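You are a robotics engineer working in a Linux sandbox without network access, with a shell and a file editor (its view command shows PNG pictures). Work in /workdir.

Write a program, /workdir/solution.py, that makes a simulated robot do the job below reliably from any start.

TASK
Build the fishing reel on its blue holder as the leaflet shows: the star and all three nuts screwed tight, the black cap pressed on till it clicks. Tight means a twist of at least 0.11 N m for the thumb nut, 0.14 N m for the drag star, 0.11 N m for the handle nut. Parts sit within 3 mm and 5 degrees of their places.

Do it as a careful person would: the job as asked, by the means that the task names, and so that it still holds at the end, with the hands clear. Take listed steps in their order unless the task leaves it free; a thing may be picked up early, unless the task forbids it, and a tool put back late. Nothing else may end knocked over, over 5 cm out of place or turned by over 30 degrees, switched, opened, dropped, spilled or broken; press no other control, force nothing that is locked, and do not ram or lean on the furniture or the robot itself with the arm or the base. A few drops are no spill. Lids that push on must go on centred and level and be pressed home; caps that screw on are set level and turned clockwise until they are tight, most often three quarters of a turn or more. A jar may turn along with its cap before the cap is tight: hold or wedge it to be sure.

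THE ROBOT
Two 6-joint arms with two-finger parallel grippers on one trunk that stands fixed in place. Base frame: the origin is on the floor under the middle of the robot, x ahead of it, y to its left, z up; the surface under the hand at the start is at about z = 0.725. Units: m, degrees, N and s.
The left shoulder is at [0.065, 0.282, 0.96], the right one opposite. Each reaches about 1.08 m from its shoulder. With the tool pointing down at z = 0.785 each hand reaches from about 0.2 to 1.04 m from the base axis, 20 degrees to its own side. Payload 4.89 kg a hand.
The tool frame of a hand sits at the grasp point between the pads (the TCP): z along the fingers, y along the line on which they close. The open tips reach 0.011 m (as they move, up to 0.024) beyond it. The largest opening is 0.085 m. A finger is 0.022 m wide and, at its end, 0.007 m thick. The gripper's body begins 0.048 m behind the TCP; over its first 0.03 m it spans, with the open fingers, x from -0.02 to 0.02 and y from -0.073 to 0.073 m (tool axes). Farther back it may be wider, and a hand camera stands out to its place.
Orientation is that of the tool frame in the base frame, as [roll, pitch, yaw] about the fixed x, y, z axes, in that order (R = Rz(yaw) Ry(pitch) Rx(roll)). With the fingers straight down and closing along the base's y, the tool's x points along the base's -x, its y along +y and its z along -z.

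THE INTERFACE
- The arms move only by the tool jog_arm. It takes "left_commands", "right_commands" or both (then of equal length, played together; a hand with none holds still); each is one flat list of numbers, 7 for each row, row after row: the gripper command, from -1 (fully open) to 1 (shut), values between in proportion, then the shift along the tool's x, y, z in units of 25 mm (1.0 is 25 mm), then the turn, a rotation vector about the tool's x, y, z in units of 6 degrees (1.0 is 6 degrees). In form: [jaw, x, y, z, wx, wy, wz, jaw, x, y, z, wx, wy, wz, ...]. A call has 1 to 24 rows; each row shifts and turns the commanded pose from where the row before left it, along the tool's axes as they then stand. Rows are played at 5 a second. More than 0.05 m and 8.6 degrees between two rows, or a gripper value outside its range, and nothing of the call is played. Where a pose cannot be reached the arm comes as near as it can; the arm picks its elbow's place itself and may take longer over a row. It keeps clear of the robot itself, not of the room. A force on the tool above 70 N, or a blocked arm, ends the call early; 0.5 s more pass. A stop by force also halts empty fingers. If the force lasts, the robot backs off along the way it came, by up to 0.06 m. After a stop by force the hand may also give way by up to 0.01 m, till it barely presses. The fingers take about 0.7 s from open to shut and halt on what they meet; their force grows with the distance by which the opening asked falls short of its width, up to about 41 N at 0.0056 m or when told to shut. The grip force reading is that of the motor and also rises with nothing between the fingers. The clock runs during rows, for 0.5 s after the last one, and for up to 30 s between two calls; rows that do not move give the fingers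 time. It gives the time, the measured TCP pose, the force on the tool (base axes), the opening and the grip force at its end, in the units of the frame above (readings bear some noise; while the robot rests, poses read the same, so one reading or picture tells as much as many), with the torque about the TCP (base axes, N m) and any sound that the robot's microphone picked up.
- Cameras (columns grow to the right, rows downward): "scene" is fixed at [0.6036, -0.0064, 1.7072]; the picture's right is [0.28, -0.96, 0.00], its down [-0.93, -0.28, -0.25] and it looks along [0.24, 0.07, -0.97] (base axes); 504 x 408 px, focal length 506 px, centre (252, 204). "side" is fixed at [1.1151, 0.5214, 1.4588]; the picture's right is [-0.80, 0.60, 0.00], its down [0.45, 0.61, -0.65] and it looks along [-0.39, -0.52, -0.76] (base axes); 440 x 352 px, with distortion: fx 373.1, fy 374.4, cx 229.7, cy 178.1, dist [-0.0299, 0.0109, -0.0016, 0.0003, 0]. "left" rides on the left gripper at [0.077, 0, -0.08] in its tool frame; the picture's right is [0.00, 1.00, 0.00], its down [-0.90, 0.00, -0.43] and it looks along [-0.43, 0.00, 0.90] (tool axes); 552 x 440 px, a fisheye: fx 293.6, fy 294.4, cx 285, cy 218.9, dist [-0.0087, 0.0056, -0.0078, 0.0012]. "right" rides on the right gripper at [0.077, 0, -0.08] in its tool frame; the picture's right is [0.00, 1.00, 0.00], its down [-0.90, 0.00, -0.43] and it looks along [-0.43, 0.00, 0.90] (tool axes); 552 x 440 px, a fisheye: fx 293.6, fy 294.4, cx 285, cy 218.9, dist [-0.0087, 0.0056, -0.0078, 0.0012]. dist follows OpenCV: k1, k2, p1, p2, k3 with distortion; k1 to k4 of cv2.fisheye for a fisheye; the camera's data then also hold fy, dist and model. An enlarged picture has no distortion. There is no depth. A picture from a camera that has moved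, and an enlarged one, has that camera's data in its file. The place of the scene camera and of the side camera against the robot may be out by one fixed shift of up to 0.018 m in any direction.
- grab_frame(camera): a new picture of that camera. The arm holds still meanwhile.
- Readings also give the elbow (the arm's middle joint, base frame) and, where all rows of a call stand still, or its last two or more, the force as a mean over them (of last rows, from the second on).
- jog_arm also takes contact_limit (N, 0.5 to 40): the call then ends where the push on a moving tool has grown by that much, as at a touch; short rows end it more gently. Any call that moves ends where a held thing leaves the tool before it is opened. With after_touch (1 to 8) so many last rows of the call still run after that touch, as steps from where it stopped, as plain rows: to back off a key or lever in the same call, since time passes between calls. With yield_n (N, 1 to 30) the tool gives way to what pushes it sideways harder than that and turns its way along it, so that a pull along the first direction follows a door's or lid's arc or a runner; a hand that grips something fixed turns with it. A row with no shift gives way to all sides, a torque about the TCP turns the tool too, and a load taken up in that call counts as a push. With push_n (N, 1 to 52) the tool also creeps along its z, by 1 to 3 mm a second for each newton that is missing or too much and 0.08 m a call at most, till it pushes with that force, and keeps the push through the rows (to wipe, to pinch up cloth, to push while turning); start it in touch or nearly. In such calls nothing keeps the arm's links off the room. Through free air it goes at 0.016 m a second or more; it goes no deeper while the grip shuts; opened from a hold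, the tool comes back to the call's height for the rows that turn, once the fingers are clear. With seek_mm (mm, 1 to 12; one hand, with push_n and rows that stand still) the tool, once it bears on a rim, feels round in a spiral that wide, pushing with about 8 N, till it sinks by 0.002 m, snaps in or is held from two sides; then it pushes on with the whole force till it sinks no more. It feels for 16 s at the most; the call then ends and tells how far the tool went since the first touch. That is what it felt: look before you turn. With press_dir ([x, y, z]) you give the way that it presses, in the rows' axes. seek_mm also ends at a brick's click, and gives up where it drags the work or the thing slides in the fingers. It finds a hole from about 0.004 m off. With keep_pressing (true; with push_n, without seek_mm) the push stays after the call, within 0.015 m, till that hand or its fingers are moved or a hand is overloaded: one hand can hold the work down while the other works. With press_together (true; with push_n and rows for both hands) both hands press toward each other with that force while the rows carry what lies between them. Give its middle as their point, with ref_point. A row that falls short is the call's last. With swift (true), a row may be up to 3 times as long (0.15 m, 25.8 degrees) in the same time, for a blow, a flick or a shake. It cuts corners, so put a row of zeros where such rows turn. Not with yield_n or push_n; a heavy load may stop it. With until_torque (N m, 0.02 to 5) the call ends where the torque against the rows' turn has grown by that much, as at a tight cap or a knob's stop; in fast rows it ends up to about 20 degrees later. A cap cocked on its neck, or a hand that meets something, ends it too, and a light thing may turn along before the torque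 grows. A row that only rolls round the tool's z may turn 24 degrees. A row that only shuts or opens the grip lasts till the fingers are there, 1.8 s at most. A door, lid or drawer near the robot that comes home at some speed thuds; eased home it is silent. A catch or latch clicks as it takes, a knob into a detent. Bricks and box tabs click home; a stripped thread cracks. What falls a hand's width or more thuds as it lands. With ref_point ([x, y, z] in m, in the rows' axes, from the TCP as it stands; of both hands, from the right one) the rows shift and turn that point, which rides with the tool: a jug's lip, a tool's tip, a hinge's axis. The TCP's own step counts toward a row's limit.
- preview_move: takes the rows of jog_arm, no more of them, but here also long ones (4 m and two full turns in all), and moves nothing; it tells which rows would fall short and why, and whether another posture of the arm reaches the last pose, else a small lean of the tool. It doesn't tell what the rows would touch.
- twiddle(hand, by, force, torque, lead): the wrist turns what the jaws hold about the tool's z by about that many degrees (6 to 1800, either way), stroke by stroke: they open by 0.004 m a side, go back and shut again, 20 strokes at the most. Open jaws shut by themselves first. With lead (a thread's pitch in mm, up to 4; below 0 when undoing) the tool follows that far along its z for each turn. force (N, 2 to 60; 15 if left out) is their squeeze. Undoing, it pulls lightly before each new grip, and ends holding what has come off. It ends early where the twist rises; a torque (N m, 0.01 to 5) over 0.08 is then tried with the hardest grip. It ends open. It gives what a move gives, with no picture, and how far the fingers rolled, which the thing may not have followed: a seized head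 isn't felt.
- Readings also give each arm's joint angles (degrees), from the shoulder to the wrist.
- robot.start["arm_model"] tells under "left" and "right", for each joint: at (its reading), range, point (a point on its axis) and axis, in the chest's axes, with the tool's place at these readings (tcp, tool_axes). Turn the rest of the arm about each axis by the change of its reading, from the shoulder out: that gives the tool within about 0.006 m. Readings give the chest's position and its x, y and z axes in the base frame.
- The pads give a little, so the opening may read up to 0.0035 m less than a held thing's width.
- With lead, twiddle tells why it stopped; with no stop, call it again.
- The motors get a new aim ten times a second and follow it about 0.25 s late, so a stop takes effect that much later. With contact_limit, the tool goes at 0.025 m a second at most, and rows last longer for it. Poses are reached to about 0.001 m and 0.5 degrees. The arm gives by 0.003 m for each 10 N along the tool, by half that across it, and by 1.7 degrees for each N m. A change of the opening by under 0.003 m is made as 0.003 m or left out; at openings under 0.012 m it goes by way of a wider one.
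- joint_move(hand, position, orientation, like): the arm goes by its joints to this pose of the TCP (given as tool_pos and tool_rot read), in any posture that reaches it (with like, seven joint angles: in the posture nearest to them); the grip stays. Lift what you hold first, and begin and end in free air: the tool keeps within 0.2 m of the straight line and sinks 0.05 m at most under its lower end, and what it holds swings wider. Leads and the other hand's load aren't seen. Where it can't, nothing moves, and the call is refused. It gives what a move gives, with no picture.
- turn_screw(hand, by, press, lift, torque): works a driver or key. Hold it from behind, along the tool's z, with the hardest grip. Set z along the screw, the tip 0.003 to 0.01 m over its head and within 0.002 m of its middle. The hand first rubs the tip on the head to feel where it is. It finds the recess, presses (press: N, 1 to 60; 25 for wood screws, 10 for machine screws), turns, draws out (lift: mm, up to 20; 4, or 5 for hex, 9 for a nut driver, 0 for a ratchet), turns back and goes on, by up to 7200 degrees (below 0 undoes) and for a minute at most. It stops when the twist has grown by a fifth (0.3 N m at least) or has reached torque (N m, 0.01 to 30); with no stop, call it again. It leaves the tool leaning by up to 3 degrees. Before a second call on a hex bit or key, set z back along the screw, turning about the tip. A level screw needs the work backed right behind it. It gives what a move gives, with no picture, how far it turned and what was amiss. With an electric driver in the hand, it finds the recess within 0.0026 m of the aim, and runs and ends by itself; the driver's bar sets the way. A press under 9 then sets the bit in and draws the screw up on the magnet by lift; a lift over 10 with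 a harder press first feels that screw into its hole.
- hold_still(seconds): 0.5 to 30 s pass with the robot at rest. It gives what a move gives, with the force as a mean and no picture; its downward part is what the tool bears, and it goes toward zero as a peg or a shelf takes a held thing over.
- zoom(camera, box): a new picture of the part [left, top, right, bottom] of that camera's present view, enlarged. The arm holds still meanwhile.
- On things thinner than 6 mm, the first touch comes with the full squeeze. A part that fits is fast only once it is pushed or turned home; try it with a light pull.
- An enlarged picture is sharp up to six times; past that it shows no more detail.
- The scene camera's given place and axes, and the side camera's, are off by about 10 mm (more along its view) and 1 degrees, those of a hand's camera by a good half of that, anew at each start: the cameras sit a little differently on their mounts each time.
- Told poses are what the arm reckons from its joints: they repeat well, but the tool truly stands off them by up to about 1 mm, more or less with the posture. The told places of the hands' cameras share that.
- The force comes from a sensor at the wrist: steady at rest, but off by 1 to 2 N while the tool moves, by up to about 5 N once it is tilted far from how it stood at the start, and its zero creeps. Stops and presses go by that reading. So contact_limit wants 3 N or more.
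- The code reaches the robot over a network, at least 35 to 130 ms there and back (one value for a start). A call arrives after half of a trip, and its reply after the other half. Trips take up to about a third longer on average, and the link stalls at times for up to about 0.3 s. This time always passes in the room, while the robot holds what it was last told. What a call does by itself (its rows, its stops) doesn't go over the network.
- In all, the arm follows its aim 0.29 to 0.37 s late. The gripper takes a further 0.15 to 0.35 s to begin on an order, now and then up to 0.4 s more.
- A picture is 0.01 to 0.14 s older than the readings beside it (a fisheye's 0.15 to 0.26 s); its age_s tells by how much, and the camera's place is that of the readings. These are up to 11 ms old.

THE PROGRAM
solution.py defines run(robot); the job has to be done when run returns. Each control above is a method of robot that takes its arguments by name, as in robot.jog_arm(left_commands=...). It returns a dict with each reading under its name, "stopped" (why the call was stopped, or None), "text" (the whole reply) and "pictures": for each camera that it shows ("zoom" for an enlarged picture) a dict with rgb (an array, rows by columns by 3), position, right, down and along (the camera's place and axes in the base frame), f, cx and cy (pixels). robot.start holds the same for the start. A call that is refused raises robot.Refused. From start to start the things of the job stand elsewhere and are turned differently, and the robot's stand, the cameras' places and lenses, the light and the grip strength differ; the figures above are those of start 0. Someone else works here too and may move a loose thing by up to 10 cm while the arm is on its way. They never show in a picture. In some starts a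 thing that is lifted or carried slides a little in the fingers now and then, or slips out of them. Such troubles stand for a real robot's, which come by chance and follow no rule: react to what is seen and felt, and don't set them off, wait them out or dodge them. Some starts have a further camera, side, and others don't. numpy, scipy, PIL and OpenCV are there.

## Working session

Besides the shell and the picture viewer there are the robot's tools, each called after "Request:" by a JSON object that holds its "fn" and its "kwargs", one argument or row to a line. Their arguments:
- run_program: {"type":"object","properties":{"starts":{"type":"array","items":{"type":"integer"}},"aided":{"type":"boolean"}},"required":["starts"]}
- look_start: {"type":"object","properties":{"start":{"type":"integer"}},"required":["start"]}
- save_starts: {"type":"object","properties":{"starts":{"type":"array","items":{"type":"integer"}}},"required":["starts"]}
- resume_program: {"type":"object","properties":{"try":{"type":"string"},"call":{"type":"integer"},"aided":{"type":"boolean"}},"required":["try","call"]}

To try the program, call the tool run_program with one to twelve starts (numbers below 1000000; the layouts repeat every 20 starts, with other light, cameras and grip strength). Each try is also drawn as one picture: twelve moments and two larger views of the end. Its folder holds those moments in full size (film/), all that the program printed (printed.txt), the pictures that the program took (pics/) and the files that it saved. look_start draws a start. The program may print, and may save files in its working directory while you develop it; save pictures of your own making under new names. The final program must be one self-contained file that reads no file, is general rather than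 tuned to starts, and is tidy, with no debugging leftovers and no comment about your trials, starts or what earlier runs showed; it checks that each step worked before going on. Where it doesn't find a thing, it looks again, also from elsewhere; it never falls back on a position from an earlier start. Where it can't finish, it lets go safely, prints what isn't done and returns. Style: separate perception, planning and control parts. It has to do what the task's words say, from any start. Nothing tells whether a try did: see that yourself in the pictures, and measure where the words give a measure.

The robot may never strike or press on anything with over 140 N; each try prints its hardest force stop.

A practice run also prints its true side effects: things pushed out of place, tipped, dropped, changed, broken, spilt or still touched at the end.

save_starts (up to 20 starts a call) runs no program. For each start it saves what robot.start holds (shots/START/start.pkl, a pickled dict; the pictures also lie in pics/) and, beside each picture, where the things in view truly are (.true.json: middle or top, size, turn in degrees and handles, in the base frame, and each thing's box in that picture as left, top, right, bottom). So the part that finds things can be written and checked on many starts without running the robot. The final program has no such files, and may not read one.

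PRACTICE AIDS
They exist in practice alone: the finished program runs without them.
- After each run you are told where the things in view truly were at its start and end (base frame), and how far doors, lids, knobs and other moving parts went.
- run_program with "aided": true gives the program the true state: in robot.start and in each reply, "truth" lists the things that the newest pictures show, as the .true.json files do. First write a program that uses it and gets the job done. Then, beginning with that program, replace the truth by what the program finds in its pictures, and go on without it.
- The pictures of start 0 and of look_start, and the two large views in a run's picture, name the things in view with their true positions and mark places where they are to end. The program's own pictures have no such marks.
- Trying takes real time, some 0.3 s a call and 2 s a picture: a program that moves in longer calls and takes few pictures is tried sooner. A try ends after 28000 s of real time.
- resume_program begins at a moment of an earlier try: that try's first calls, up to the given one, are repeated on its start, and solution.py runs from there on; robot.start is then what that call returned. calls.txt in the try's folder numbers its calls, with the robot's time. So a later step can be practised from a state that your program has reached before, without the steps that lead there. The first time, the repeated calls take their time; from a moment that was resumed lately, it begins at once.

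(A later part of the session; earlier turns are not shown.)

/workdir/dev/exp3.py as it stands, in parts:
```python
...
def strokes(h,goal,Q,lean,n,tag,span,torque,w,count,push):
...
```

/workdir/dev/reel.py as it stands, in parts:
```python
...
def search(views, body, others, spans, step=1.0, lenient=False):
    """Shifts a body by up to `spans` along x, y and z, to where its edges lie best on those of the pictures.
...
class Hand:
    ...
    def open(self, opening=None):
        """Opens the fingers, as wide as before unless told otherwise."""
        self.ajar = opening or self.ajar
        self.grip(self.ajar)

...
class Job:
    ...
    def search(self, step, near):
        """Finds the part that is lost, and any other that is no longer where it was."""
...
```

```bash
cd /workdir; for s in 40 42 44 45 47 49 51 54 57 59; do echo "== $s"; grep -v '^ *$' runs/020_start$s/printed.txt | cut -c1-170 | head -24; done
```

```text
== 40
[441 t662 874s] set_down cover right lean 12>12 tilt 0>0 at [880. -80. 737.]
[1063 t1573 7394s] Step 12, thumb nut: the thumb nut is not tight on its seat
Traceback (most recent call last):
  File "/workdir/dev/harness.py", line 50, in guarded
    try: f(Proxy(robot))
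         ~^^^^^^^^^^^^^^
  File "/workdir/dev/exp7.py", line 4, in main
    STATE['limit']=9000; J=Job(robot); J.build(); dump(J,'end'); say('END fitted',len(J.bench.fitted),'rss',resource.getrusage(0).ru_maxrss//1024)
                                       ~~~~~~~^^
  File "/workdir/dev/reel.py", line 2115, in build
    self.persist(done, step)
    ~~~~~~~~~~~~^^^^^^^^^^^^
  File "/workdir/dev/reel.py", line 2102, in persist
    return self.do(number, step)
           ~~~~~~~^^^^^^^^^^^^^^
  File "/workdir/dev/harness.py", line 81, in do
    log('## DO',number,step.kind,'call',STATE['n'],f'real {time.time()-T0:.0f}'); dump(J,f"{STATE['n']:04d}_{number}"); return _do(J,number,step)
                                                                                                                               ~~~^^^^^^^^^^^^^^^
  File "/workdir/dev/reel.py", line 2074, in do
    self.screw(step)
    ~~~~~~~~~~^^^^^^
  File "/workdir/dev/reel.py", line 2041, in screw
    tight = tight + 1 if hand.stroke(seat.p, span, step.twist, tight > 0) else 0
                         ~~~~~~~~~~~^^^^^^^^^^^^^^^^^^^^^^^^^^^^^^^^^^^^^
== 42
[447 t658 958s] SLID cover [ 3.74  0.3  -0.19] [ 0.41 -6.26 -1.06]
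[452 t666 1081s]  feel_round False
[472 t694 1265s]  feel_round True
[475 t696 1295s] SLID cover [-3.01  0.41 -0.45] [ 0.68  5.54 -1.13]
[480 t703 1431s]  feel_round False
[484 t711 1492s] SLID cover [ 0.45 -0.23 -0.14] [-0.5  -0.25 -3.66]
Traceback (most recent call last):
  File "/workdir/dev/harness.py", line 50, in guarded
    try: f(Proxy(robot))
         ~^^^^^^^^^^^^^^
  File "/workdir/dev/exp7.py", line 4, in main
    STATE['limit']=9000; J=Job(robot); J.build(); dump(J,'end'); say('END fitted',len(J.bench.fitted),'rss',resource.getrusage(0).ru_maxrss//1024)
                                       ~~~~~~~^^
  File "/workdir/dev/reel.py", line 2115, in build
    self.persist(done, step)
    ~~~~~~~~~~~~^^^^^^^^^^^^
  File "/workdir/dev/reel.py", line 2102, in persist
    return self.do(number, step)
           ~~~~~~~^^^^^^^^^^^^^^
  File "/workdir/dev/harness.py", line 81, in do
    log('## DO',number,step.kind,'call',STATE['n'],f'real {time.time()-T0:.0f}'); dump(J,f"{STATE['n']:04d}_{number}"); return _do(J,number,step)
                                                                                                                               ~~~^^^^^^^^^^^^^^^
  File "/workdir/dev/reel.py", line 2074, in do
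    self.screw(step)
== 44
[124 t186 248s]  feel_round True
[950 t1385 6440s] Step 12, thumb nut: the thumb nut is not tight on its seat
Traceback (most recent call last):
  File "/workdir/dev/harness.py", line 50, in guarded
    try: f(Proxy(robot))
         ~^^^^^^^^^^^^^^
  File "/workdir/dev/exp7.py", line 4, in main
    STATE['limit']=9000; J=Job(robot); J.build(); dump(J,'end'); say('END fitted',len(J.bench.fitted),'rss',resource.getrusage(0).ru_maxrss//1024)
                                       ~~~~~~~^^
  File "/workdir/dev/reel.py", line 2115, in build
    self.persist(done, step)
    ~~~~~~~~~~~~^^^^^^^^^^^^
  File "/workdir/dev/reel.py", line 2102, in persist
    return self.do(number, step)
           ~~~~~~~^^^^^^^^^^^^^^
  File "/workdir/dev/harness.py", line 81, in do
    log('## DO',number,step.kind,'call',STATE['n'],f'real {time.time()-T0:.0f}'); dump(J,f"{STATE['n']:04d}_{number}"); return _do(J,number,step)
                                                                                                                               ~~~^^^^^^^^^^^^^^^
  File "/workdir/dev/reel.py", line 2074, in do
    self.screw(step)
    ~~~~~~~~~~^^^^^^
  File "/workdir/dev/reel.py", line 2041, in screw
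    tight = tight + 1 if hand.stroke(seat.p, span, step.twist, tight > 0) else 0
                         ~~~~~~~~~~~^^^^^^^^^^^^^^^^^^^^^^^^^^^^^^^^^^^^^
== 45
[77 t116 156s] set_down handle nut right lean 0>0 tilt 0>0 at [ 730. -100.  737.]
[412 t609 800s]  feel_round True
[432 t642 852s] Step 10, sleeve: the sleeve is not where it was
[454 t649 867s]  forget_strays missing ['sleeve']
[461 t663 883s] anyhow sleeve views[458, 461] s=0.80 foot [781.  98. 737.] at [781.  99. 747.] tilt 0 cpu 6
[461 t663 883s] searched; missing []
[497 t725 982s]  feel_round True
[540 t789 1130s] SLID cover [ 4.92  1.01 -0.49] [ 1.53 -8.15 -1.27]
[545 t797 1212s]  feel_round True
[553 t806 1358s]  feel_round False
[557 t814 1404s] SLID cover [-0.58 -0.01  0.04] [-0.53  1.42 -3.58]
[1161 t1682 7498s] Step 12, thumb nut: the thumb nut is not tight on its seat
Traceback (most recent call last):
  File "/workdir/dev/harness.py", line 50, in guarded
    try: f(Proxy(robot))
         ~^^^^^^^^^^^^^^
  File "/workdir/dev/exp7.py", line 4, in main
    STATE['limit']=9000; J=Job(robot); J.build(); dump(J,'end'); say('END fitted',len(J.bench.fitted),'rss',resource.getrusage(0).ru_maxrss//1024)
                                       ~~~~~~~^^
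  File "/workdir/dev/reel.py", line 2115, in build
    self.persist(done, step)
    ~~~~~~~~~~~~^^^^^^^^^^^^
  File "/workdir/dev/reel.py", line 2102, in persist
    return self.do(number, step)
== 47
[199 t290 381s] SLID pinion [ 1.14  0.92 11.32] [-3.07  4.53  0.13]
[1026 t1498 4928s] Step 15, star: the part has shifted in the fingers
[1047 t1530 5041s] Step 15, star: the part has shifted in the fingers
[1068 t1562 5146s] Step 15, star: the part has shifted in the fingers
[1090 t1596 5257s] Step 15, star: the part has shifted in the fingers
[1112 t1629 5366s] Step 15, star: the part has shifted in the fingers
[1133 t1661 5472s] Step 15, star: the part has shifted in the fingers
[1155 t1694 5569s] Step 15, star: the part has shifted in the fingers
[1176 t1726 5663s] Step 15, star: the part has shifted in the fingers
[1197 t1758 5765s] Step 15, star: the part has shifted in the fingers
[1197 t1758 5765s] Stopped: the part has shifted in the fingers.  Not done: star, crank, handle nut.
[1201 t1765 5777s] END fitted 15 rss 311
== 49
[985 t1437 8166s] Step 12, thumb nut: the thumb nut is not tight on its seat
Traceback (most recent call last):
  File "/workdir/dev/harness.py", line 50, in guarded
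    try: f(Proxy(robot))
         ~^^^^^^^^^^^^^^
  File "/workdir/dev/exp7.py", line 4, in main
    STATE['limit']=9000; J=Job(robot); J.build(); dump(J,'end'); say('END fitted',len(J.bench.fitted),'rss',resource.getrusage(0).ru_maxrss//1024)
                                       ~~~~~~~^^
  File "/workdir/dev/reel.py", line 2115, in build
    self.persist(done, step)
    ~~~~~~~~~~~~^^^^^^^^^^^^
  File "/workdir/dev/reel.py", line 2102, in persist
    return self.do(number, step)
           ~~~~~~~^^^^^^^^^^^^^^
  File "/workdir/dev/harness.py", line 81, in do
    log('## DO',number,step.kind,'call',STATE['n'],f'real {time.time()-T0:.0f}'); dump(J,f"{STATE['n']:04d}_{number}"); return _do(J,number,step)
                                                                                                                               ~~~^^^^^^^^^^^^^^^
  File "/workdir/dev/reel.py", line 2074, in do
    self.screw(step)
    ~~~~~~~~~~^^^^^^
  File "/workdir/dev/reel.py", line 2041, in screw
    tight = tight + 1 if hand.stroke(seat.p, span, step.twist, tight > 0) else 0
                         ~~~~~~~~~~~^^^^^^^^^^^^^^^^^^^^^^^^^^^^^^^^^^^^^
  File "/workdir/dev/harness.py", line 57, in g
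== 51
[72 t117 150s] set_down handle nut right lean 0>0 tilt 0>0 at [ 730. -150.  737.]
[469 t702 928s] Step 11, cover: nothing is between the fingers
[486 t709 939s]  forget_strays missing ['cover', 'star']
[493 t721 971s] anyhow cover views[490, 493] s=0.74 foot [ 853. -232.  737.] at [ 858. -243.  757.] tilt 0 cpu 25
[500 t757 1003s] anyhow star views[498, 500] s=0.58 foot [878. 374. 785.] at [887. 398. 821.] tilt 73 cpu 8
[500 t757 1003s] searched; missing []
[538 t824 1105s] SLID cover [ 3.84  0.19 -0.25] [ 0.24 -6.44 -0.  ]
[541 t828 1150s]  feel_round True
[544 t831 1194s] SLID cover [-2.3  -0.45 -0.06] [-0.72  3.72 -0.27]
[580 t884 1304s]  feel_round True
[1121 t1635 5775s]  feel_round True
[1140 t1658 5877s] Step 15, star: the star cannot be taken as it lies
[1157 t1665 5889s]  forget_strays missing ['star']
[1163 t1677 5907s] anyhow star views[1161, 1163] s=0.57 foot [878. 374. 785.] at [889. 393. 809.] tilt 73 cpu 9
[1168 t1692 5928s] anyhow star views[1166, 1168] s=0.40 foot [917. 374. 785.] at [922. 398. 786.] tilt 73 cpu 8
[1182 t1721 5960s] anyhow star views[1179, 1182] s=0.16 foot [670.  96. 737.] at [680.  96. 739.] tilt 0 cpu 7
[1199 t1760 6002s] anyhow star views[1197, 1199] s=0.18 foot [675. 209. 737.] at [680. 221. 739.] tilt 0 cpu 8
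[1210 t1784 6030s] anyhow star views[1208, 1210] s=0.72 foot [ 765. -244.  737.] at [ 760. -255.  746.] tilt 0 cpu 7
[1210 t1784 6030s] searched; missing []
[1210 t1784 6031s] Step 15, star: the star cannot be taken as it lies
[1227 t1798 6047s]  forget_strays missing ['star']
[1233 t1809 6063s] anyhow star views[1231, 1233] s=0.59 foot [878. 374. 785.] at [888. 399. 821.] tilt 73 cpu 8
[1233 t1809 6063s] searched; missing []
[1233 t1809 6063s] Step 15, star: the star cannot be taken as it lies
== 54
[85 t127 171s] Step 1, spool: nothing is between the fingers
[105 t135 186s]  forget_strays missing ['spool']
[111 t148 205s] anyhow spool views[109, 111] s=0.69 foot [1026.  160.  725.] at [1030.  159.  755.] tilt 91 cpu 10
[111 t148 205s] searched; missing []
[111 t148 207s] Step 1, spool: the spool cannot be taken as it lies
[131 t167 227s]  forget_strays missing ['spool']
[137 t179 251s] anyhow spool views[135, 137] s=0.69 foot [1026.  160.  725.] at [1030.  159.  755.] tilt 91 cpu 10
[137 t179 251s] searched; missing []
[137 t179 253s] Step 1, spool: the spool cannot be taken as it lies
[157 t199 275s]  forget_strays missing ['spool']
[164 t212 296s] anyhow spool views[161, 164] s=0.70 foot [1026.  160.  725.] at [1030.  159.  755.] tilt 91 cpu 11
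[164 t212 296s] searched; missing []
[164 t212 298s] Step 1, spool: the spool cannot be taken as it lies
[184 t231 318s]  forget_strays missing ['spool']
[190 t243 341s] anyhow spool views[188, 190] s=0.69 foot [1026.  160.  725.] at [1030.  159.  755.] tilt 91 cpu 10
[190 t243 341s] searched; missing []
[190 t243 343s] Step 1, spool: the spool cannot be taken as it lies
[210 t263 367s]  forget_strays missing ['spool']
[216 t275 389s] anyhow spool views[214, 216] s=0.70 foot [1026.  160.  725.] at [1030.  159.  755.] tilt 91 cpu 10
[222 t293 416s] anyhow spool views[219, 222] s=0.21 foot [1052.  450.  785.] at [1087.  478.  794.] tilt 117 cpu 10
[232 t315 446s] anyhow spool views[229, 232] s=0.69 foot [992. 153. 737.] at [1030.  159.  755.] tilt 91 cpu 9
[244 t350 480s] anyhow spool views[242, 244] s=0.68 foot [1040.  146.  725.] at [1031.  159.  755.] tilt 91 cpu 8
[265 t384 504s] searched; missing ['spool']
[265 t384 506s] Step 1, spool: no spool is in sight
== 57
[130 t193 255s]  feel_round True
[468 t677 987s]  feel_round True
[476 t686 1095s]  feel_round False
[480 t694 1134s] SLID cover [-3.95 -0.95 -0.54] [-1.53  7.27 -0.75]
[494 t712 1245s]  feel_round True
[499 t717 1295s]  feel_round True
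[1082 t1498 6863s] Step 12, thumb nut: the thumb nut is not tight on its seat
[1304 t1810 8187s] Step 14, cap: the cap is not where it was
[1326 t1818 8198s]  forget_strays missing ['cap']
[1333 t1832 8213s] anyhow cap views[1330, 1333] s=0.57 foot [ 971. -301.  725.] at [ 973. -301.  737.] tilt 90 cpu 8
[1333 t1832 8213s] searched; missing []
[1347 t1862 8235s] set_down cap right lean 12>12 tilt 90>90 at [ 776. -235.  749.]
[1363 t1883 8275s] anyhow cap views[1360, 1363] s=0.68 foot [ 780. -240.  737.] at [ 780. -238.  749.] tilt 90 cpu 8
[1377 t1913 8303s] set_down cap right lean 60>18 tilt 90>12 at [ 779. -230.  739.]
[1392 t1934 8366s] anyhow cap views[1390, 1392] s=0.71 foot [ 781. -230.  737.] at [ 779. -230.  744.] tilt 0 cpu 8
Traceback (most recent call last):
  File "/workdir/dev/harness.py", line 50, in guarded
    try: f(Proxy(robot))
         ~^^^^^^^^^^^^^^
  File "/workdir/dev/exp7.py", line 4, in main
    STATE['limit']=9000; J=Job(robot); J.build(); dump(J,'end'); say('END fitted',len(J.bench.fitted),'rss',resource.getrusage(0).ru_maxrss//1024)
                                       ~~~~~~~^^
  File "/workdir/dev/reel.py", line 2115, in build
    self.persist(done, step)
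== 59
[187 t277 326s] Step 4, pinion: nothing is between the fingers
[207 t285 342s]  forget_strays missing ['pinion']
[213 t298 357s] anyhow pinion views[211, 213] s=0.80 foot [853. 155. 737.] at [852. 154. 744.] tilt 0 cpu 5
[213 t298 357s] searched; missing []
[421 t603 730s] SLID steel washer [ 0.09  0.   -1.51] [0.01 0.07 0.01]
[1306 t1824 8270s] Step 13, thumb nut: the thumb nut is not tight on its seat
Traceback (most recent call last):
  File "/workdir/dev/harness.py", line 50, in guarded
    try: f(Proxy(robot))
         ~^^^^^^^^^^^^^^
  File "/workdir/dev/exp7.py", line 4, in main
    STATE['limit']=9000; J=Job(robot); J.build(); dump(J,'end'); say('END fitted',len(J.bench.fitted),'rss',resource.getrusage(0).ru_maxrss//1024)
                                       ~~~~~~~^^
  File "/workdir/dev/reel.py", line 2115, in build
    self.persist(done, step)
    ~~~~~~~~~~~~^^^^^^^^^^^^
  File "/workdir/dev/reel.py", line 2102, in persist
    return self.do(number, step)
           ~~~~~~~^^^^^^^^^^^^^^
  File "/workdir/dev/harness.py", line 81, in do
    log('## DO',number,step.kind,'call',STATE['n'],f'real {time.time()-T0:.0f}'); dump(J,f"{STATE['n']:04d}_{number}"); return _do(J,number,step)
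                                                                                                                               ~~~^^^^^^^^^^^^^^^
  File "/workdir/dev/reel.py", line 2074, in do
    self.screw(step)
```

```bash
cd /workdir
for s in 40 42 44 45 47 49 51 54 57 59; do d=runs/020_start$s; echo "$s $(stat -c %w $d/log.txt | cut -c12-19) $(stat -c %y $d/log.txt | cut -c12-19) $(grep '## DO' $d/log.txt | awk '$3>=10{printf "%s:%s ", $3, $NF}')"; done; ls -d runs/02*
```

```text
40 04:34:38 07:04:39 10:837 11:996 11:7400 {time.time()-T0:.0f}');:_do(J,number,step) 
42 04:34:16 07:04:25 10:842 11:1563 12:5345 {time.time()-T0:.0f}');:_do(J,number,step) 
44 04:34:39 07:04:47 10:839 11:934 11:6445 12:6909 {time.time()-T0:.0f}');:_do(J,number,step) 
45 04:35:02 07:05:11 10:1049 11:1494 11:7504 {time.time()-T0:.0f}');:_do(J,number,step) 
47 04:34:39 06:10:56 10:838 11:941 12:1827 13:3824 14:3987 14:4941 14:5051 14:5155 14:5269 14:5378 14:5483 14:5579 14:5672 
49 04:34:16 07:04:19 10:835 11:965 11:8170 {time.time()-T0:.0f}');:_do(J,number,step) 
51 04:35:02 06:28:34 10:879 10:1003 11:1215 12:4540 13:5650 14:5877 14:6030 14:6063 14:6225 14:6305 14:6383 14:6457 14:6714 14:6798 
54 04:34:16 04:44:59 
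57 04:34:16 07:04:23 10:804 11:1348 11:6871 12:7113 13:8173 13:8213 14:8512 {time.time()-T0:.0f}');:_do(J,number,step) 
59 04:34:37 07:04:39 10:838 11:958 12:2029 12:8276 {time.time()-T0:.0f}');:_do(J,number,step) 
runs/020_start40
runs/020_start42
runs/020_start44
runs/020_start45
runs/020_start47
runs/020_start49
runs/020_start51
runs/020_start54
runs/020_start57
runs/020_start59
```

```bash
cd /workdir; awk '/## DO 11/{f=1} f' runs/020_start49/log.txt | grep -v zoom | cut -c1-200 | sed -n 20,90p
```

```text
## take thumb nut left lean 0 cost 0.3 grasp err [-0.11  0.06  0.05] 0.3
 486 t704 +9s l jog7 p[668.2 -13.9 781.0] r[179.8 0.0 129.8] F[-0.6 -0.2 -0.3] T[0.01 -0.08 0.01] w16.0 g30 {'contact_limit': 7.0}
 487 t706 +2s l jog9 p[757.1 7.8 891.5] r[180.0 -0.1 159.8] F[-0.1 -0.4 0.2] T[0.03 -0.01 0.02] w16.0 g30 
 488 t707 +1s l jog1 p[757.0 7.8 891.5] r[-180.0 -0.1 159.7] F[-0.3 -0.3 0.2] T[0.03 -0.05 0.02] w16.0 g30 
     track thumb nut views[489] s=0.80 at [756.89   7.76 864.44] yaw 29.9 tilt 0.3 moved [-0.12  0.03  0.06] 0.0 cpu 0.1 ERR [-0.11  0.76 -0.56] -172.1
 490 t708 +1s l jog2 p[756.1 7.0 889.6] r[179.5 0.0 159.7] F[0.3 -0.1 0.0] T[0.0 0.04 0.01] w16.0 g30 
 491 t710 +1s l jog2 p[755.8 7.0 886.6] r[179.5 0.1 159.7] F[0.0 0.0 0.3] T[-0.01 0.0 0.03] w16.0 g30 
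 492 t711 +1s l jog2 p[756.2 6.9 883.4] r[179.5 0.1 159.7] F[0.4 0.2 0.0] T[-0.04 0.06 0.01] w16.0 g30 
 493 t712 +9s l jog3 p[756.2 6.9 873.8] r[179.5 0.1 159.7] F[-0.2 0.0 1.4] T[0.0 -0.02 0.04] w16.0 g30 {'contact_limit': 6.0} stopped in row 3 (left hand): the force on the tool changed by as much as 
 494 t713 +7s l jog1 p[756.1 6.9 873.8] r[179.6 0.1 159.7] F[-0.2 0.2 0.7] T[-0.04 -0.04 0.05] w16.0 g30 
     track thumb nut views[495] s=0.80 at [756.1    7.05 846.88] yaw 29.9 tilt 0.2 moved [-0.04  0.05  0.14] 0.0 cpu 0.1 ERR [-0.9   1.05 -1.12] -172.1
## descend thumb nut True at [-0.07 -0.02  3.88] hand [-0.07 -0.11  3.88]
 496 t714 +6s l jog1 p[756.2 7.0 873.8] r[-180.0 -0.1 159.8] F[0.1 0.1 0.8] T[-0.03 0.03 0.02] w24.9 g0 
     track thumb nut views[497] s=0.84 at [755.8    7.14 847.24] yaw 29.2 tilt 0.0 moved [-0.37  0.06 -0.76] 0.6 cpu 0.1 ERR [-1.2   1.14 -0.76] -172.8
 498 t716 +1s l jog1 p[756.2 7.1 896.0] r[180.0 -0.1 159.7] F[0.2 0.4 -0.3] T[-0.07 0.02 0.01] w24.9 g0 
 499 t717 +1s l jog1 p[756.2 7.1 896.0] r[180.0 -0.1 159.7] F[0.2 0.1 -0.1] T[-0.03 0.01 0.02] w24.9 g0 
 500 t721 +3s l jog15 p[756.1 7.1 903.0] r[-180.0 -0.1 -99.6] F[0.1 0.3 0.4] T[-0.06 0.02 0.02] w24.9 g0 
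 502 t724 +2s l jog10 p[756.1 7.0 905.1] r[-179.7 -0.2 -40.0] F[0.2 -0.3 0.3] T[0.02 0.03 0.01] w24.9 g0 
     track holder views[501, 503] s=0.80 at [789.82   1.29 734.82] yaw 0.1 tilt 0.1 moved [ 0.31  0.05 -0.61] 0.1 cpu 0.2
 504 t726 +1s l jog3 p[756.1 6.7 895.4] r[179.8 -0.2 -40.0] F[0.5 0.0 0.1] T[-0.02 0.07 0.02] w24.9 g0 
 505 t726 +1s l jog1 p[756.0 6.8 895.5] r[179.8 -0.2 -40.0] F[0.4 -0.1 0.1] T[0.0 0.06 0.02] w24.9 g0 
 506 t728 +1s l jog2 p[757.4 7.0 880.1] r[-179.7 0.3 -40.0] F[-0.1 -0.2 0.3] T[0.03 0.0 0.02] w24.9 g0 
 507 t729 +1s l jog2 p[756.7 7.6 877.0] r[-179.7 0.3 -40.0] F[0.3 -0.3 0.5] T[0.03 0.04 0.02] w24.9 g0 
 508 t730 +1s l jog2 p[756.5 7.3 873.8] r[179.8 -0.2 -40.0] F[0.4 -0.1 0.5] T[-0.01 0.05 0.02] w24.9 g0 
     track thumb nut views[509] s=0.81 at [756.94   6.83 847.34] yaw 29.8 tilt 0.0 moved [ 0.36 -0.18 -0.07] 0.5 cpu 0.1 ERR [-0.06  0.83 -0.66] -172.2
 510 t731 +9s l jog1 p[756.5 7.1 873.8] r[179.8 -0.2 -40.1] F[0.2 -0.6 0.1] T[0.04 0.06 -0.04] w14.8 g30 
 511 t732 +8s l jog1 p[756.5 7.1 873.8] r[179.8 -0.2 -40.1] F[0.2 -0.2 2.5] T[0.03 0.07 -0.04] w14.8 g30 
 512 t737 +42s l jog16 p[756.3 7.0 872.8] r[180.0 0.3 -0.4] F[0.4 -0.1 3.4] T[-0.04 0.04 0.03] w14.8 g30 {'until_torque': 0.08}
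## stroke False span 320 snug False
 513 t738 +6s l jog1 p[756.5 7.0 871.8] r[180.0 0.3 -0.4] F[0.2 -0.2 0.3] T[0.01 0.03 0.02] w25.3 g0 
 514 t741 +3s l jog14 p[756.6 7.5 872.4] r[179.8 -0.1 -39.9] F[0.0 0.0 -0.2] T[-0.02 0.0 0.02] w25.3 g0 
 515 t742 +1s l jog1 p[756.5 7.4 872.5] r[179.8 -0.1 -40.1] F[0.1 -0.3 -0.3] T[0.02 0.02 0.01] w25.3 g0 
 516 t744 +1s l jog2 p[756.6 5.9 880.0] r[179.8 -0.1 -40.1] F[0.2 -0.1 -0.3] T[-0.01 0.04 0.0] w25.3 g0 
 517 t744 +1s l jog2 p[756.4 7.3 876.8] r[-179.6 0.4 -40.2] F[0.3 0.1 -0.2] T[-0.03 0.05 0.01] w24.9 g0 
 518 t746 +1s l jog2 p[756.7 7.3 874.1] r[179.8 -0.2 -39.6] F[0.5 0.2 0.2] T[-0.05 0.07 0.01] w25.3 g0 
     track thumb nut views[519] s=0.82 at [757.06   6.7  846.77] yaw 69.0 tilt 0.0 moved [ 0.08 -0.41 -0.58] 0.4 cpu 0.1 ERR [ 0.06  0.7  -0.23] -177.0
 520 t747 +6s l jog1 p[756.7 7.0 874.1] r[179.8 -0.1 -39.7] F[-0.2 -0.2 0.6] T[-0.02 0.04 0.0] w14.8 g30 
 521 t748 +6s l jog1 p[756.6 7.0 874.1] r[179.9 -0.2 -39.7] F[-0.7 0.5 4.4] T[-0.05 0.07 0.0] w14.8 g30 
 522 t754 +46s l jog16 p[756.6 7.0 873.3] r[-180.0 0.0 -0.1] F[0.3 -0.4 3.2] T[0.05 0.03 0.04] w14.8 g30 {'until_torque': 0.08}
## stroke False span 320 snug False
 523 t755 +8s l jog1 p[756.5 7.1 872.4] r[180.0 0.0 0.3] F[-0.1 0.0 0.4] T[0.0 0.0 0.01] w25.3 g0 
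 524 t758 +2s l jog14 p[756.6 7.3 872.2] r[-179.9 0.2 -39.5] F[0.1 0.0 0.3] T[-0.03 0.01 0.02] w25.3 g0 
 525 t759 +1s l jog1 p[756.6 7.3 872.4] r[-179.9 0.2 -39.8] F[0.1 0.3 0.4] T[-0.07 0.01 0.02] w25.3 g0 
 526 t760 +1s l jog2 p[756.7 7.3 880.3] r[180.0 -0.3 -39.8] F[0.2 -0.1 -0.1] T[0.0 0.03 0.01] w25.3 g0 
 527 t761 +1s l jog2 p[756.8 7.3 877.5] r[180.0 -0.3 -40.2] F[0.1 0.0 0.1] T[-0.01 0.0 0.01] w25.3 g0 
 528 t762 +1s l jog2 p[755.9 6.5 874.6] r[180.0 -0.3 -40.3] F[-0.1 0.0 0.0] T[-0.01 -0.01 0.01] w25.3 g0 
     track thumb nut views[529] s=0.82 at [757.07   6.71 846.29] yaw 109.0 tilt 0.0 moved [-0.08 -0.37 -0.48] 0.1 cpu 0.1 ERR [0.07 0.71 0.29] 177.0
 530 t764 +8s l jog1 p[756.2 6.7 874.5] r[-179.9 0.2 -40.3] F[0.5 -0.2 -0.1] T[0.05 0.1 0.01] w14.8 g30 
 531 t765 +7s l jog1 p[756.2 6.7 874.5] r[-179.9 0.2 -40.3] F[0.1 0.1 3.6] T[0.04 0.15 0.01] w14.8 g30 
 532 t770 +49s l jog16 p[756.2 6.6 873.5] r[-179.8 0.2 -0.2] F[-0.1 0.3 3.3] T[-0.06 0.0 0.02] w14.8 g30 {'until_torque': 0.08}
## stroke False span 320 snug False
 533 t771 +6s l jog1 p[756.2 6.7 872.6] r[-179.8 0.2 0.1] F[0.4 -0.2 0.2] T[0.02 0.07 0.03] w25.3 g0 
 534 t775 +3s l jog14 p[756.1 7.0 872.2] r[-179.9 0.2 -40.0] F[0.3 0.2 0.3] T[-0.04 0.05 0.01] w25.3 g0 
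 535 t776 +1s l jog1 p[756.5 6.6 872.7] r[-179.9 0.1 -40.2] F[0.4 0.0 0.5] T[-0.01 0.08 0.01] w25.3 g0 
 536 t777 +1s l jog2 p[756.3 6.6 880.1] r[-179.9 0.2 -39.7] F[0.6 0.2 -0.4] T[-0.04 0.09 0.03] w25.3 g0 
 537 t778 +1s l jog2 p[756.8 7.0 876.9] r[179.7 -0.3 -40.1] F[0.1 0.1 0.2] T[-0.03 0.02 0.02] w25.3 g0 
 538 t779 +1s l jog2 p[756.7 7.1 873.7] r[179.7 -0.2 -40.1] F[0.2 0.1 0.1] T[-0.03 0.02 0.03] w25.3 g0 
     track thumb nut views[539] s=0.82 at [756.95   6.53 845.53] yaw 149.7 tilt 0.0 moved [-0.2  -0.58 -0.76] 0.9 cpu 0.1 ERR [ 0.95  0.53 -0.47] 172.7
 540 t781 +7s l jog1 p[756.6 6.9 873.9] r[179.7 -0.3 -40.1] F[-0.1 -0.6 0.6] T[-0.02 0.06 0.02] w14.8 g29 
 541 t782 +7s l jog1 p[756.6 6.9 873.9] r[179.7 -0.3 -40.1] F[0.0 0.0 2.5] T[-0.04 0.07 0.03] w14.8 g30 
 542 t786 +42s l jog16 p[756.6 7.0 873.1] r[-180.0 0.3 -0.2] F[-0.4 -0.4 3.3] T[0.0 0.0 0.04] w14.8 g29 {'until_torque': 0.08}
## stroke False span 320 snug False
 543 t788 +8s l jog1 p[756.5 7.2 872.5] r[179.8 0.0 -0.1] F[0.2 -0.3 -0.1] T[0.03 0.04 0.01] w25.3 g0 
 544 t791 +3s l jog14 p[756.5 7.2 872.4] r[-180.0 0.1 -39.9] F[0.6 0.1 0.1] T[-0.03 0.09 0.02] w25.3 g0 
 545 t792 +1s l jog1 p[756.5 7.2 872.5] r[-180.0 0.1 -40.1] F[0.4 -0.1 0.1] T[0.0 0.06 0.02] w25.3 g0 
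 546 t793 +1s l jog2 p[756.8 7.3 880.0] r[-180.0 0.1 -40.1] F[0.4 0.0 -0.1] T[-0.01 0.08 0.01] w25.3 g0 
 547 t794 +1s l jog2 p[756.7 7.2 877.6] r[-180.0 -0.4 -39.6] F[0.0 0.0 0.3] T[-0.01 0.01 0.01] w25.3 g0 
 548 t795 +1s l jog2 p[756.6 7.2 874.4] r[-180.0 -0.4 -39.6] F[0.1 0.1 0.0] T[-0.01 0.03 0.02] w25.3 g0 
     track thumb nut views[549] s=0.83 at [757.14   6.61 844.95] yaw -169.6 tilt 0.1 moved [-0.04 -0.27 -0.58] 1.0 cpu 0.1 ERR [ 1.14  0.61 -0.05] 168.4
 550 t797 +9s l jog1 p[756.6 6.7 873.2] r[-180.0 0.1 -40.1] F[-0.3 -0.2 0.2] T[-0.03 0.04 0.03] w14.8 g29 
 551 t798 +8s l jog1 p[756.6 6.7 873.2] r[-180.0 0.1 -40.1] F[-0.3 0.1 2.4] T[-0.02 0.03 0.03] w14.8 g30 
```

```bash
cd /workdir; cat > dev/strokes.sh <<'E'
#!/bin/sh
# usage: strokes.sh dir stepno from to
awk -v n="$2" '/^## DO/{f=($3==n)} f' $1/log.txt | grep -E "until_torque|twist|## stroke|## DO|## *Step" | sed -E 's/ r\[[^ ]* [^ ]* ([^]]*)\]/ y\1/; s/F\[[^ ]* [^ ]* ([^]]*)\]/F\1/; s/T\[[^ ]* [^ ]* ([^]]*)\]/T\1/; s/p\[[^ ]* [^ ]* ([^]]*)\]/z\1/; s/\{.until_torque.: ([0-9.]*)\}/u\1/; s/stopped in row ([0-9]*).*/STOP\1/; s/## stroke (True|False) span ([0-9]*) snug (.).*/=>\1 \3/; s/## twist/tw/' | sed -n "$3,$4p"
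E
chmod +x dev/strokes.sh; dev/strokes.sh runs/020_start49 11 9 75
```

```text
=>False F
 552 t802 +49s l jog16 z872.6 y0.0 F0.3 T0.02 w14.8 g30 u0.08
=>False F
 562 t820 +55s l jog16 z873.6 y-0.2 F3.0 T0.04 w14.8 g30 u0.08
=>False F
 572 t836 +57s l jog16 z873.8 y49.7 F0.9 T-0.07 w14.8 g30 u0.08 STOP16
 573 t842 +71s l jog15 z873.8 y24.1 F0.1 T0.08 w15.2 g30 u0.278 STOP12
tw 0.117
 578 t847 +11s l jog8 z873.8 y18.3 F0.6 T0.04 w15.6 g30 u0.118 STOP3
tw 0.107
 583 t853 +17s l jog6 z873.6 y0.1 F0.5 T0.09 w16.0 g30 u0.128
tw 0.033
=>False F
 596 t868 +13s l jog16 z873.4 y-41.6 F0.3 T-0.09 w16.0 g29 u0.08 STOP2
 597 t873 +46s l jog15 z873.3 y-77.0 F0.1 T0.19 w15.6 g30 u0.328
tw 0.100
 601 t877 +9s l jog15 z873.2 y-79.2 F0.5 T-0.03 w16.0 g30 u0.08 STOP2
 602 t881 +40s l jog15 z873.2 y-111.9 F0.0 T0.2 w15.2 g30 u0.268 STOP15
tw 0.117
 607 t886 +11s l jog15 z873.2 y-117.3 F0.3 T0.03 w15.6 g30 u0.138 STOP2
tw 0.117
 612 t894 +42s l jog15 z873.1 y-156.5 F0.0 T-0.01 w14.8 g30 u0.138 STOP15
tw 0.140
 617 t899 +10s l jog15 z873.1 y-161.7 F0.5 T0.03 w15.2 g30 u0.118 STOP2
tw 0.133
 622 t907 +42s l jog15 z873.0 y157.4 F0.6 T0.18 w14.8 g30 u0.128
tw 0.107
 626 t911 +10s l jog8 z873.0 y155.9 F0.4 T0.06 w15.2 g29 u0.08 STOP2
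 627 t912 +13s l jog15 z872.9 y155.4 F0.3 T0.03 w15.2 g30 u0.178 STOP2
tw 0.147
 632 t917 +11s l jog15 z872.9 y149.3 F-0.1 T0.01 w15.6 g30 u0.118 STOP3
tw 0.107
 637 t926 +35s l jog15 z873.0 y109.7 F0.0 T0.02 w15.2 g30 u0.148 STOP15
tw 0.183
 642 t931 +10s l jog15 z873.0 y104.1 F0.3 T0.02 w15.6 g30 u0.108 STOP2
tw 0.120
 647 t939 +41s l jog15 z872.9 y64.4 F-0.2 T0.01 w14.8 g30 u0.128 STOP15
tw 0.123
 652 t944 +11s l jog15 z872.8 y58.7 F0.2 T0.03 w15.6 g29 u0.128 STOP2
tw 0.107
 657 t952 +36s l jog15 z872.6 y17.9 F-0.3 T0.2 w15.2 g30 u0.148
tw 0.130
 661 t956 +7s l jog1 z872.5 y17.6 F0.5 T0.03 w15.2 g30 u0.08 STOP1
 662 t957 +8s l jog8 z872.5 y16.8 F0.1 T0.05 w15.2 g30 u0.208 STOP3
tw 0.137
 667 t963 +21s l jog5 z872.4 y0.2 F-0.2 T0.16 w16.0 g30 u0.118
tw 0.083
=>False F
 680 t979 +9s l jog16 z874.4 y-40.5 F0.0 T-0.02 w16.0 g30 u0.08 STOP2
 681 t983 +47s l jog15 z874.4 y-74.9 F0.3 T0.07 w15.2 g30 u0.268 STOP15
tw 0.137
 686 t991 +29s l jog15 z874.5 y-115.7 F0.2 T0.12 w14.8 g30 u0.128
tw 0.077
 690 t995 +7s l jog13 z874.5 y-117.4 F0.4 T-0.01 w14.8 g30 u0.08 STOP2
 691 t999 +37s l jog15 z874.6 y-153.6 F0.1 T-0.01 w15.6 g30 u0.258
tw -0.013
 695 t1003 +8s l jog11 z874.5 y-161.5 F0.0 T-0.08 w14.8 g30 u0.08 STOP2
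 696 t1008 +36s l jog15 z874.6 y162.7 F0.1 T0.02 w15.6 g30 u0.328
tw -0.013
 700 t1012 +8s l jog9 z874.6 y153.2 F-0.3 T-0.08 w14.8 g30 u0.08 STOP3
 701 t1016 +37s l jog15 z874.6 y117.3 F-0.2 T0.02 w15.6 g30 u0.328
tw -0.017
 705 t1020 +8s l jog6 z874.6 y107.2 F-0.1 T-0.07 w14.8 g30 u0.08 STOP3
 706 t1024 +48s l jog15 z874.6 y71.2 F0.7 T-0.01 w15.6 g30 u0.318
tw -0.020
 710 t1028 +10s l jog4 z874.7 y61.7 F-0.1 T-0.1 w14.8 g30 u0.08 STOP3
 711 t1033 +46s l jog15 z874.9 y26.0 F0.0 T0.02 w15.6 g30 u0.348
```

```bash
cd /workdir; for s in 40 42 44 45 47 49 51 57 59; do echo "$s $(grep until_torque runs/020_start$s/log.txt | grep -o ' [lr] jog.* g[0-9]*' | awk '{print $1 $NF}' | sort | uniq -c | sort -rn | head -3 | tr '\n' ' ') tw: $(grep '## twist' runs/020_start$s/log.txt | awk '{print $3}' | sort -rn | head -4 | tr '\n' ' ')"; done; awk '/^## DO 14/{f++} f==1' runs/020_start47/log.txt | grep -v zoom | cut -c1-170 | tail -32
```

```text
40     104 lg      47 lg24       8 lg23  tw: 0.133 0.127 0.123 0.123 
42     100 lg      61 lg22       8 lg21  tw: 0.107 0.103 0.103 0.097 
44      94 lg      70 lg24       8 lg23  tw: 0.080 0.080 0.067 0.067 
45     106 lg      58 lg26      10 lg25  tw: 0.150 0.147 0.147 0.140 
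47      33 rg      23 rg41      10 rg40  tw: 0.403 0.227 0.180 0.167 
49      85 lg      54 lg30       6 lg29  tw: 0.183 0.167 0.157 0.150 
51      52 lg      15 lg34       4 lg33  tw: 0.190 0.173 0.167 0.167 
57      95 rg      31 rg36       9 rg35  tw: 0.197 0.193 0.193 0.190 
59     107 lg      39 lg31       8 rg  tw: 0.200 0.180 0.180 0.177 
1004 t1472 +10s r jog3 p[890.0 -124.1 881.3] r[-180.0 0.1 64.0] F[-0.9 -0.1 -0.9] T[0.01 -0.15 0.42] w49.7 g40 
1005 t1473 +8s r jog1 p[890.0 -124.1 881.3] r[-180.0 0.1 64.0] F[-0.6 0.0 -0.8] T[0.0 -0.12 0.41] w49.7 g40 
1006 t1474 +8s r jog1 p[890.0 -124.1 881.3] r[-180.0 0.1 63.9] F[-0.5 -0.2 -0.7] T[0.04 -0.09 0.42] w49.7 g40 
1007 t1475 +7s r jog1 p[890.0 -124.2 881.3] r[-180.0 0.1 63.9] F[-0.4 -0.1 -0.8] T[0.02 -0.06 0.38] w49.7 g40 
## twist 0.403
## stroke True span 300 snug False
1008 t1476 +6s r jog1 p[890.0 -124.2 881.3] r[180.0 0.1 63.4] F[-0.8 -0.1 -0.8] T[0.02 -0.1 0.0] w59.3 g0 
1009 t1479 +2s r jog11 p[890.1 -124.2 881.4] r[179.9 0.0 -55.7] F[0.0 -0.2 -0.2] T[0.02 -0.01 -0.03] w59.3 g0 
1010 t1480 +1s r jog1 p[890.0 -124.2 881.5] r[180.0 0.0 -55.9] F[0.0 -0.3 0.1] T[0.02 0.0 -0.02] w59.3 g0 
1011 t1481 +1s r jog2 p[890.1 -124.4 887.6] r[180.0 0.0 -55.9] F[-0.6 -0.1 -0.4] T[0.0 -0.1 -0.02] w59.3 g0 
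1012 t1482 +1s r jog2 p[889.7 -124.5 884.5] r[179.9 0.0 -56.4] F[-1.2 0.0 0.3] T[-0.02 -0.19 0.0] w59.3 g0 
1013 t1483 +1s r jog2 p[889.8 -124.5 882.5] r[180.0 0.0 -56.4] F[-0.4 -0.3 -0.2] T[0.02 -0.07 0.01] w59.3 g0 
     track star views[1014] s=0.71 at [ 889.72 -124.22  858.79] yaw 68.9 tilt 0.0 moved [-0.35 -0.04 -0.81] 5.1 cpu 0.1 ERR [-0.28 -0.22 -0.21] -0.1
1015 t1485 +10s r jog1 p[890.0 -124.4 882.8] r[180.0 0.0 -56.4] F[-0.4 -0.1 2.1] T[0.0 -0.09 0.0] w49.7 g41 
1016 t1486 +6s r jog1 p[890.0 -124.4 882.8] r[180.0 0.0 -56.4] F[-0.6 -0.4 4.2] T[0.02 -0.07 0.0] w49.7 g40 
1017 t1487 +7s r jog1 p[890.0 -124.4 882.8] r[180.0 -0.1 -56.4] F[-0.6 -0.3 3.9] T[-0.01 -0.07 0.0] w49.7 g41 
1018 t1488 +6s r jog1 p[890.0 -124.4 882.8] r[180.0 -0.1 -56.4] F[-0.4 -0.3 4.1] T[0.0 -0.03 0.0] w49.7 g41 
1019 t1489 +8s r jog1 p[890.0 -124.4 882.8] r[180.0 -0.1 -56.5] F[-0.5 -0.3 4.2] T[0.01 -0.06 0.0] w49.7 g41 
## twist 0.000
1020 t1490 +8s r jog15 p[890.0 -124.4 882.7] r[-179.9 -0.1 -57.1] F[-0.4 0.2 0.8] T[-0.01 -0.09 -0.23] w49.7 g40 {'until_torque': 0.252} stopped in row 3 (right hand): th
1021 t1491 +12s r jog3 p[889.9 -124.3 882.7] r[-179.9 -0.1 -61.4] F[-0.6 0.0 0.1] T[0.0 -0.09 0.18] w49.2 g38 
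1022 t1492 +9s r jog1 p[889.9 -124.3 882.7] r[-179.9 -0.1 -61.5] F[-0.7 0.1 0.0] T[0.01 -0.1 0.18] w49.2 g39 
1023 t1493 +9s r jog1 p[889.9 -124.3 882.7] r[-179.9 -0.1 -61.5] F[-0.9 0.2 0.2] T[0.0 -0.12 0.17] w49.2 g38 
1024 t1494 +9s r jog1 p[889.9 -124.3 882.7] r[-179.9 -0.1 -61.5] F[-0.9 0.0 0.0] T[0.0 -0.12 0.15] w49.2 g38 
## twist 0.167
1025 t1497 +26s r jog15 p[890.1 -124.0 883.5] r[-179.9 -0.1 -81.9] F[-0.3 -0.2 0.6] T[0.01 -0.08 0.05] w42.7 g40 {'until_torque': 0.102} stopped in row 10 (right hand): t
1026 t1498 +14s r jog3 p[890.1 -124.0 883.5] r[-179.9 -0.1 -81.9] F[-0.5 -0.2 0.1] T[-0.01 -0.03 0.05] w42.7 g41 
## Step 15, star: the part has shifted in the fingers
1027 t1499 +7s r jog1 p[890.1 -124.0 883.5] r[-179.9 -0.1 -81.9] F[-0.4 0.1 -0.1] T[-0.01 -0.06 -0.02] w59.5 g0 
1028 t1500 +1s r jog1 p[890.0 -124.0 896.9] r[-179.9 -0.1 -81.9] F[-0.6 0.1 -0.8] T[-0.02 -0.1 0.01] w59.5 g0 
1029 t1501 +1s r jog1 p[890.1 -123.9 897.3] r[-179.9 -0.1 -81.9] F[-0.4 0.2 -0.6] T[-0.02 -0.08 0.01] w59.5 g0 
1030 t1505 +4s r jog17 p[429.6 -429.1 999.8] r[180.0 0.0 179.8] F[-0.4 0.3 -0.1] T[-0.05 -0.07 -0.01] w59.5 g0 
```

```bash
cd /workdir; dev/strokes.sh runs/020_start57 14 1 40; dev/strokes.sh runs/020_start47 11 12 40
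```

```text
## DO 14 star call 1440 real 8512
1492 t2083 +68s r jog24 z881.6 y69.7 F1.9 T0.04 w50.0 g36 u0.08
1493 t2084 +15s r jog4 z881.5 y30.0 F2.1 T0.07 w50.0 g36 u0.08
=>False F
1503 t2103 +58s r jog24 z881.5 y97.6 F2.4 T0.06 w50.0 g36 u0.08
1504 t2105 +22s r jog7 z881.5 y29.4 F3.0 T0.06 w50.0 g36 u0.08
=>False F
1514 t2126 +72s r jog24 z881.4 y89.5 F2.1 T0.06 w50.0 g36 u0.08
1515 t2128 +19s r jog6 z881.3 y29.7 F2.8 T0.05 w50.0 g35 u0.08
=>False F
    log('## DO',number,step.kind,'call',STATE['n'],f'real {time.time()-T0:.0f}'); dump(J,f"{STATE['n']:04d}_{number}"); return _do(J,number,step)
 553 t779 +47s r jog16 z873.0 y35.1 F0.5 T0.01 w14.9 g41 u0.08
=>False F
 563 t795 +45s r jog16 z873.2 y104.5 F1.2 T-0.1 w14.9 g40 u0.08 STOP14
 564 t799 +49s r jog15 z873.1 y83.7 F0.5 T-0.09 w14.9 g41 u0.288 STOP10
tw 0.097
 569 t804 +11s r jog15 z873.1 y78.9 F0.4 T-0.11 w14.9 g40 u0.108 STOP2
tw 0.130
 574 t809 +8s r jog15 z873.1 y74.3 F0.5 T-0.04 w14.9 g40 u0.08 STOP2
tw 0.180
=>True F
tw -0.017
 591 t829 +17s r jog15 z874.0 y-16.2 F1.1 T-0.13 w14.9 g40 u0.201 STOP6
tw 0.167
=>True T
```

```bash
cd /workdir; cat > dev/peaks.py <<'E'
import re,sys,numpy as np
for d in sys.argv[1:]:
    prev=0; hit=[]; miss=[]; step=None; g=0
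    for l in open(d+'/log.txt'):
        if l.startswith('## DO'): step=l.split()[2]
        m=re.search(r' jog(\d+) .*T\[\S+ \S+ (\S+)\] w(\S+) g(\d+)(.*)',l)
        if not m: continue
        T=float(m[2]); u=re.search(r"until_torque': ([\d.]+)",l)
        if u and step in('11','12') and float(u[1])>0.081:
            g=m[4]; (hit if 'stopped' in l else miss if int(m[1])==15 else []).append(prev+float(u[1]))
        prev=T
    print(d[-2:],'g',g,'hit',len(hit),np.round(np.percentile(hit,[25,50,75,100]),2) if hit else '','miss',len(miss),np.round(np.percentile(miss,[0,25,50,75]),2) if miss else '')
E
python3 dev/peaks.py runs/020_start{40,42,44,45,47,49,51,57,59}; dev/strokes.sh runs/020_start42 11 12 44
```

```text
40 g 24 hit 48 [0.18 0.19 0.2  0.29] miss 41 [0.18 0.19 0.2  0.22]
42 g 22 hit 30 [0.17 0.18 0.23 0.28] miss 53 [0.15 0.18 0.23 0.25]
44 g 24 hit 17 [0.17 0.18 0.2  0.23] miss 61 [0.11 0.18 0.2  0.2 ]
45 g 25 hit 37 [0.18 0.21 0.21 0.28] miss 54 [0.18 0.21 0.23 0.24]
47 g 41 hit 7 [0.18 0.18 0.18 0.19] miss 2 [0.12 0.13 0.13 0.14]
49 g 30 hit 28 [0.22 0.24 0.24 0.27] miss 47 [0.22 0.24 0.25 0.26]
51 g 34 hit 42 [0.22 0.25 0.26 0.26] miss 5 [0.25 0.26 0.26 0.26]
57 g 36 hit 64 [0.23 0.23 0.26 0.32] miss 20 [0.26 0.26 0.28 0.32]
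59 g 31 hit 67 [0.22 0.24 0.24 0.29] miss 34 [0.22 0.26 0.28 0.28]
 596 t882 +53s l jog16 z873.5 y-0.1 F2.0 T0.02 w14.9 g22 u0.08
=>False F
 606 t897 +40s l jog16 z873.1 y69.6 F-0.3 T-0.09 w14.9 g21 u0.08 STOP14
 607 t902 +52s l jog15 z873.1 y34.5 F-1.0 T0.09 w16.1 g22 u0.288
tw 0.030
 611 t906 +12s l jog2 z873.0 y8.4 F-0.9 T-0.01 w14.9 g22 u0.08 STOP2
 612 t908 +20s l jog4 z873.0 y0.5 F-1.2 T0.12 w15.6 g21 u0.208
tw 0.070
=>False F
 625 t924 +8s l jog16 z873.4 y-43.4 F-0.7 T0.0 w15.6 g22 u0.08 STOP2
 626 t928 +38s l jog15 z873.5 y-78.6 F-0.8 T0.04 w14.9 g21 u0.278
tw -0.010
 630 t932 +8s l jog15 z873.4 y-81.5 F-0.9 T-0.04 w14.9 g22 u0.08 STOP2
 631 t936 +37s l jog15 z873.3 y-116.6 F-0.9 T-0.01 w15.6 g22 u0.318
tw -0.043
 635 t940 +7s l jog13 z873.3 y-127.9 F-1.9 T0.07 w15.1 g21 u0.08 STOP3
 636 t941 +10s l jog15 z873.3 y-129.7 F-1.2 T0.03 w15.1 g22 u0.208 STOP3
tw 0.083
 641 t949 +35s l jog15 z873.1 y-170.3 F-1.0 T0.05 w14.9 g22 u0.208
tw 0.013
 645 t953 +8s l jog10 z873.1 y-171.9 F-1.1 T-0.07 w14.9 g21 u0.08 STOP2
 646 t957 +27s l jog15 z873.0 y152.4 F-1.2 T0.01 w15.6 g21 u0.348
tw -0.047
 650 t961 +9s l jog8 z873.0 y141.9 F-1.4 T-0.04 w14.9 g22 u0.08 STOP3
 651 t965 +35s l jog15 z872.9 y106.5 F-1.2 T0.01 w15.6 g22 u0.318
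tw -0.030
 655 t969 +10s l jog6 z872.8 y95.5 F-1.3 T0.0 w14.9 g21 u0.08 STOP3
 656 t973 +42s l jog15 z872.7 y60.0 F-1.4 T0.0 w15.1 g22 u0.278
tw -0.027
 660 t977 +9s l jog3 z872.6 y50.8 F-1.6 T0.04 w14.9 g21 u0.08 STOP3
 661 t982 +33s l jog15 z872.8 y15.9 F-1.5 T0.0 w15.6 g22 u0.238
tw -0.037
 665 t986 +9s l jog1 z872.7 y6.9 F-1.3 T-0.08 w14.9 g22 u0.08 STOP1
```

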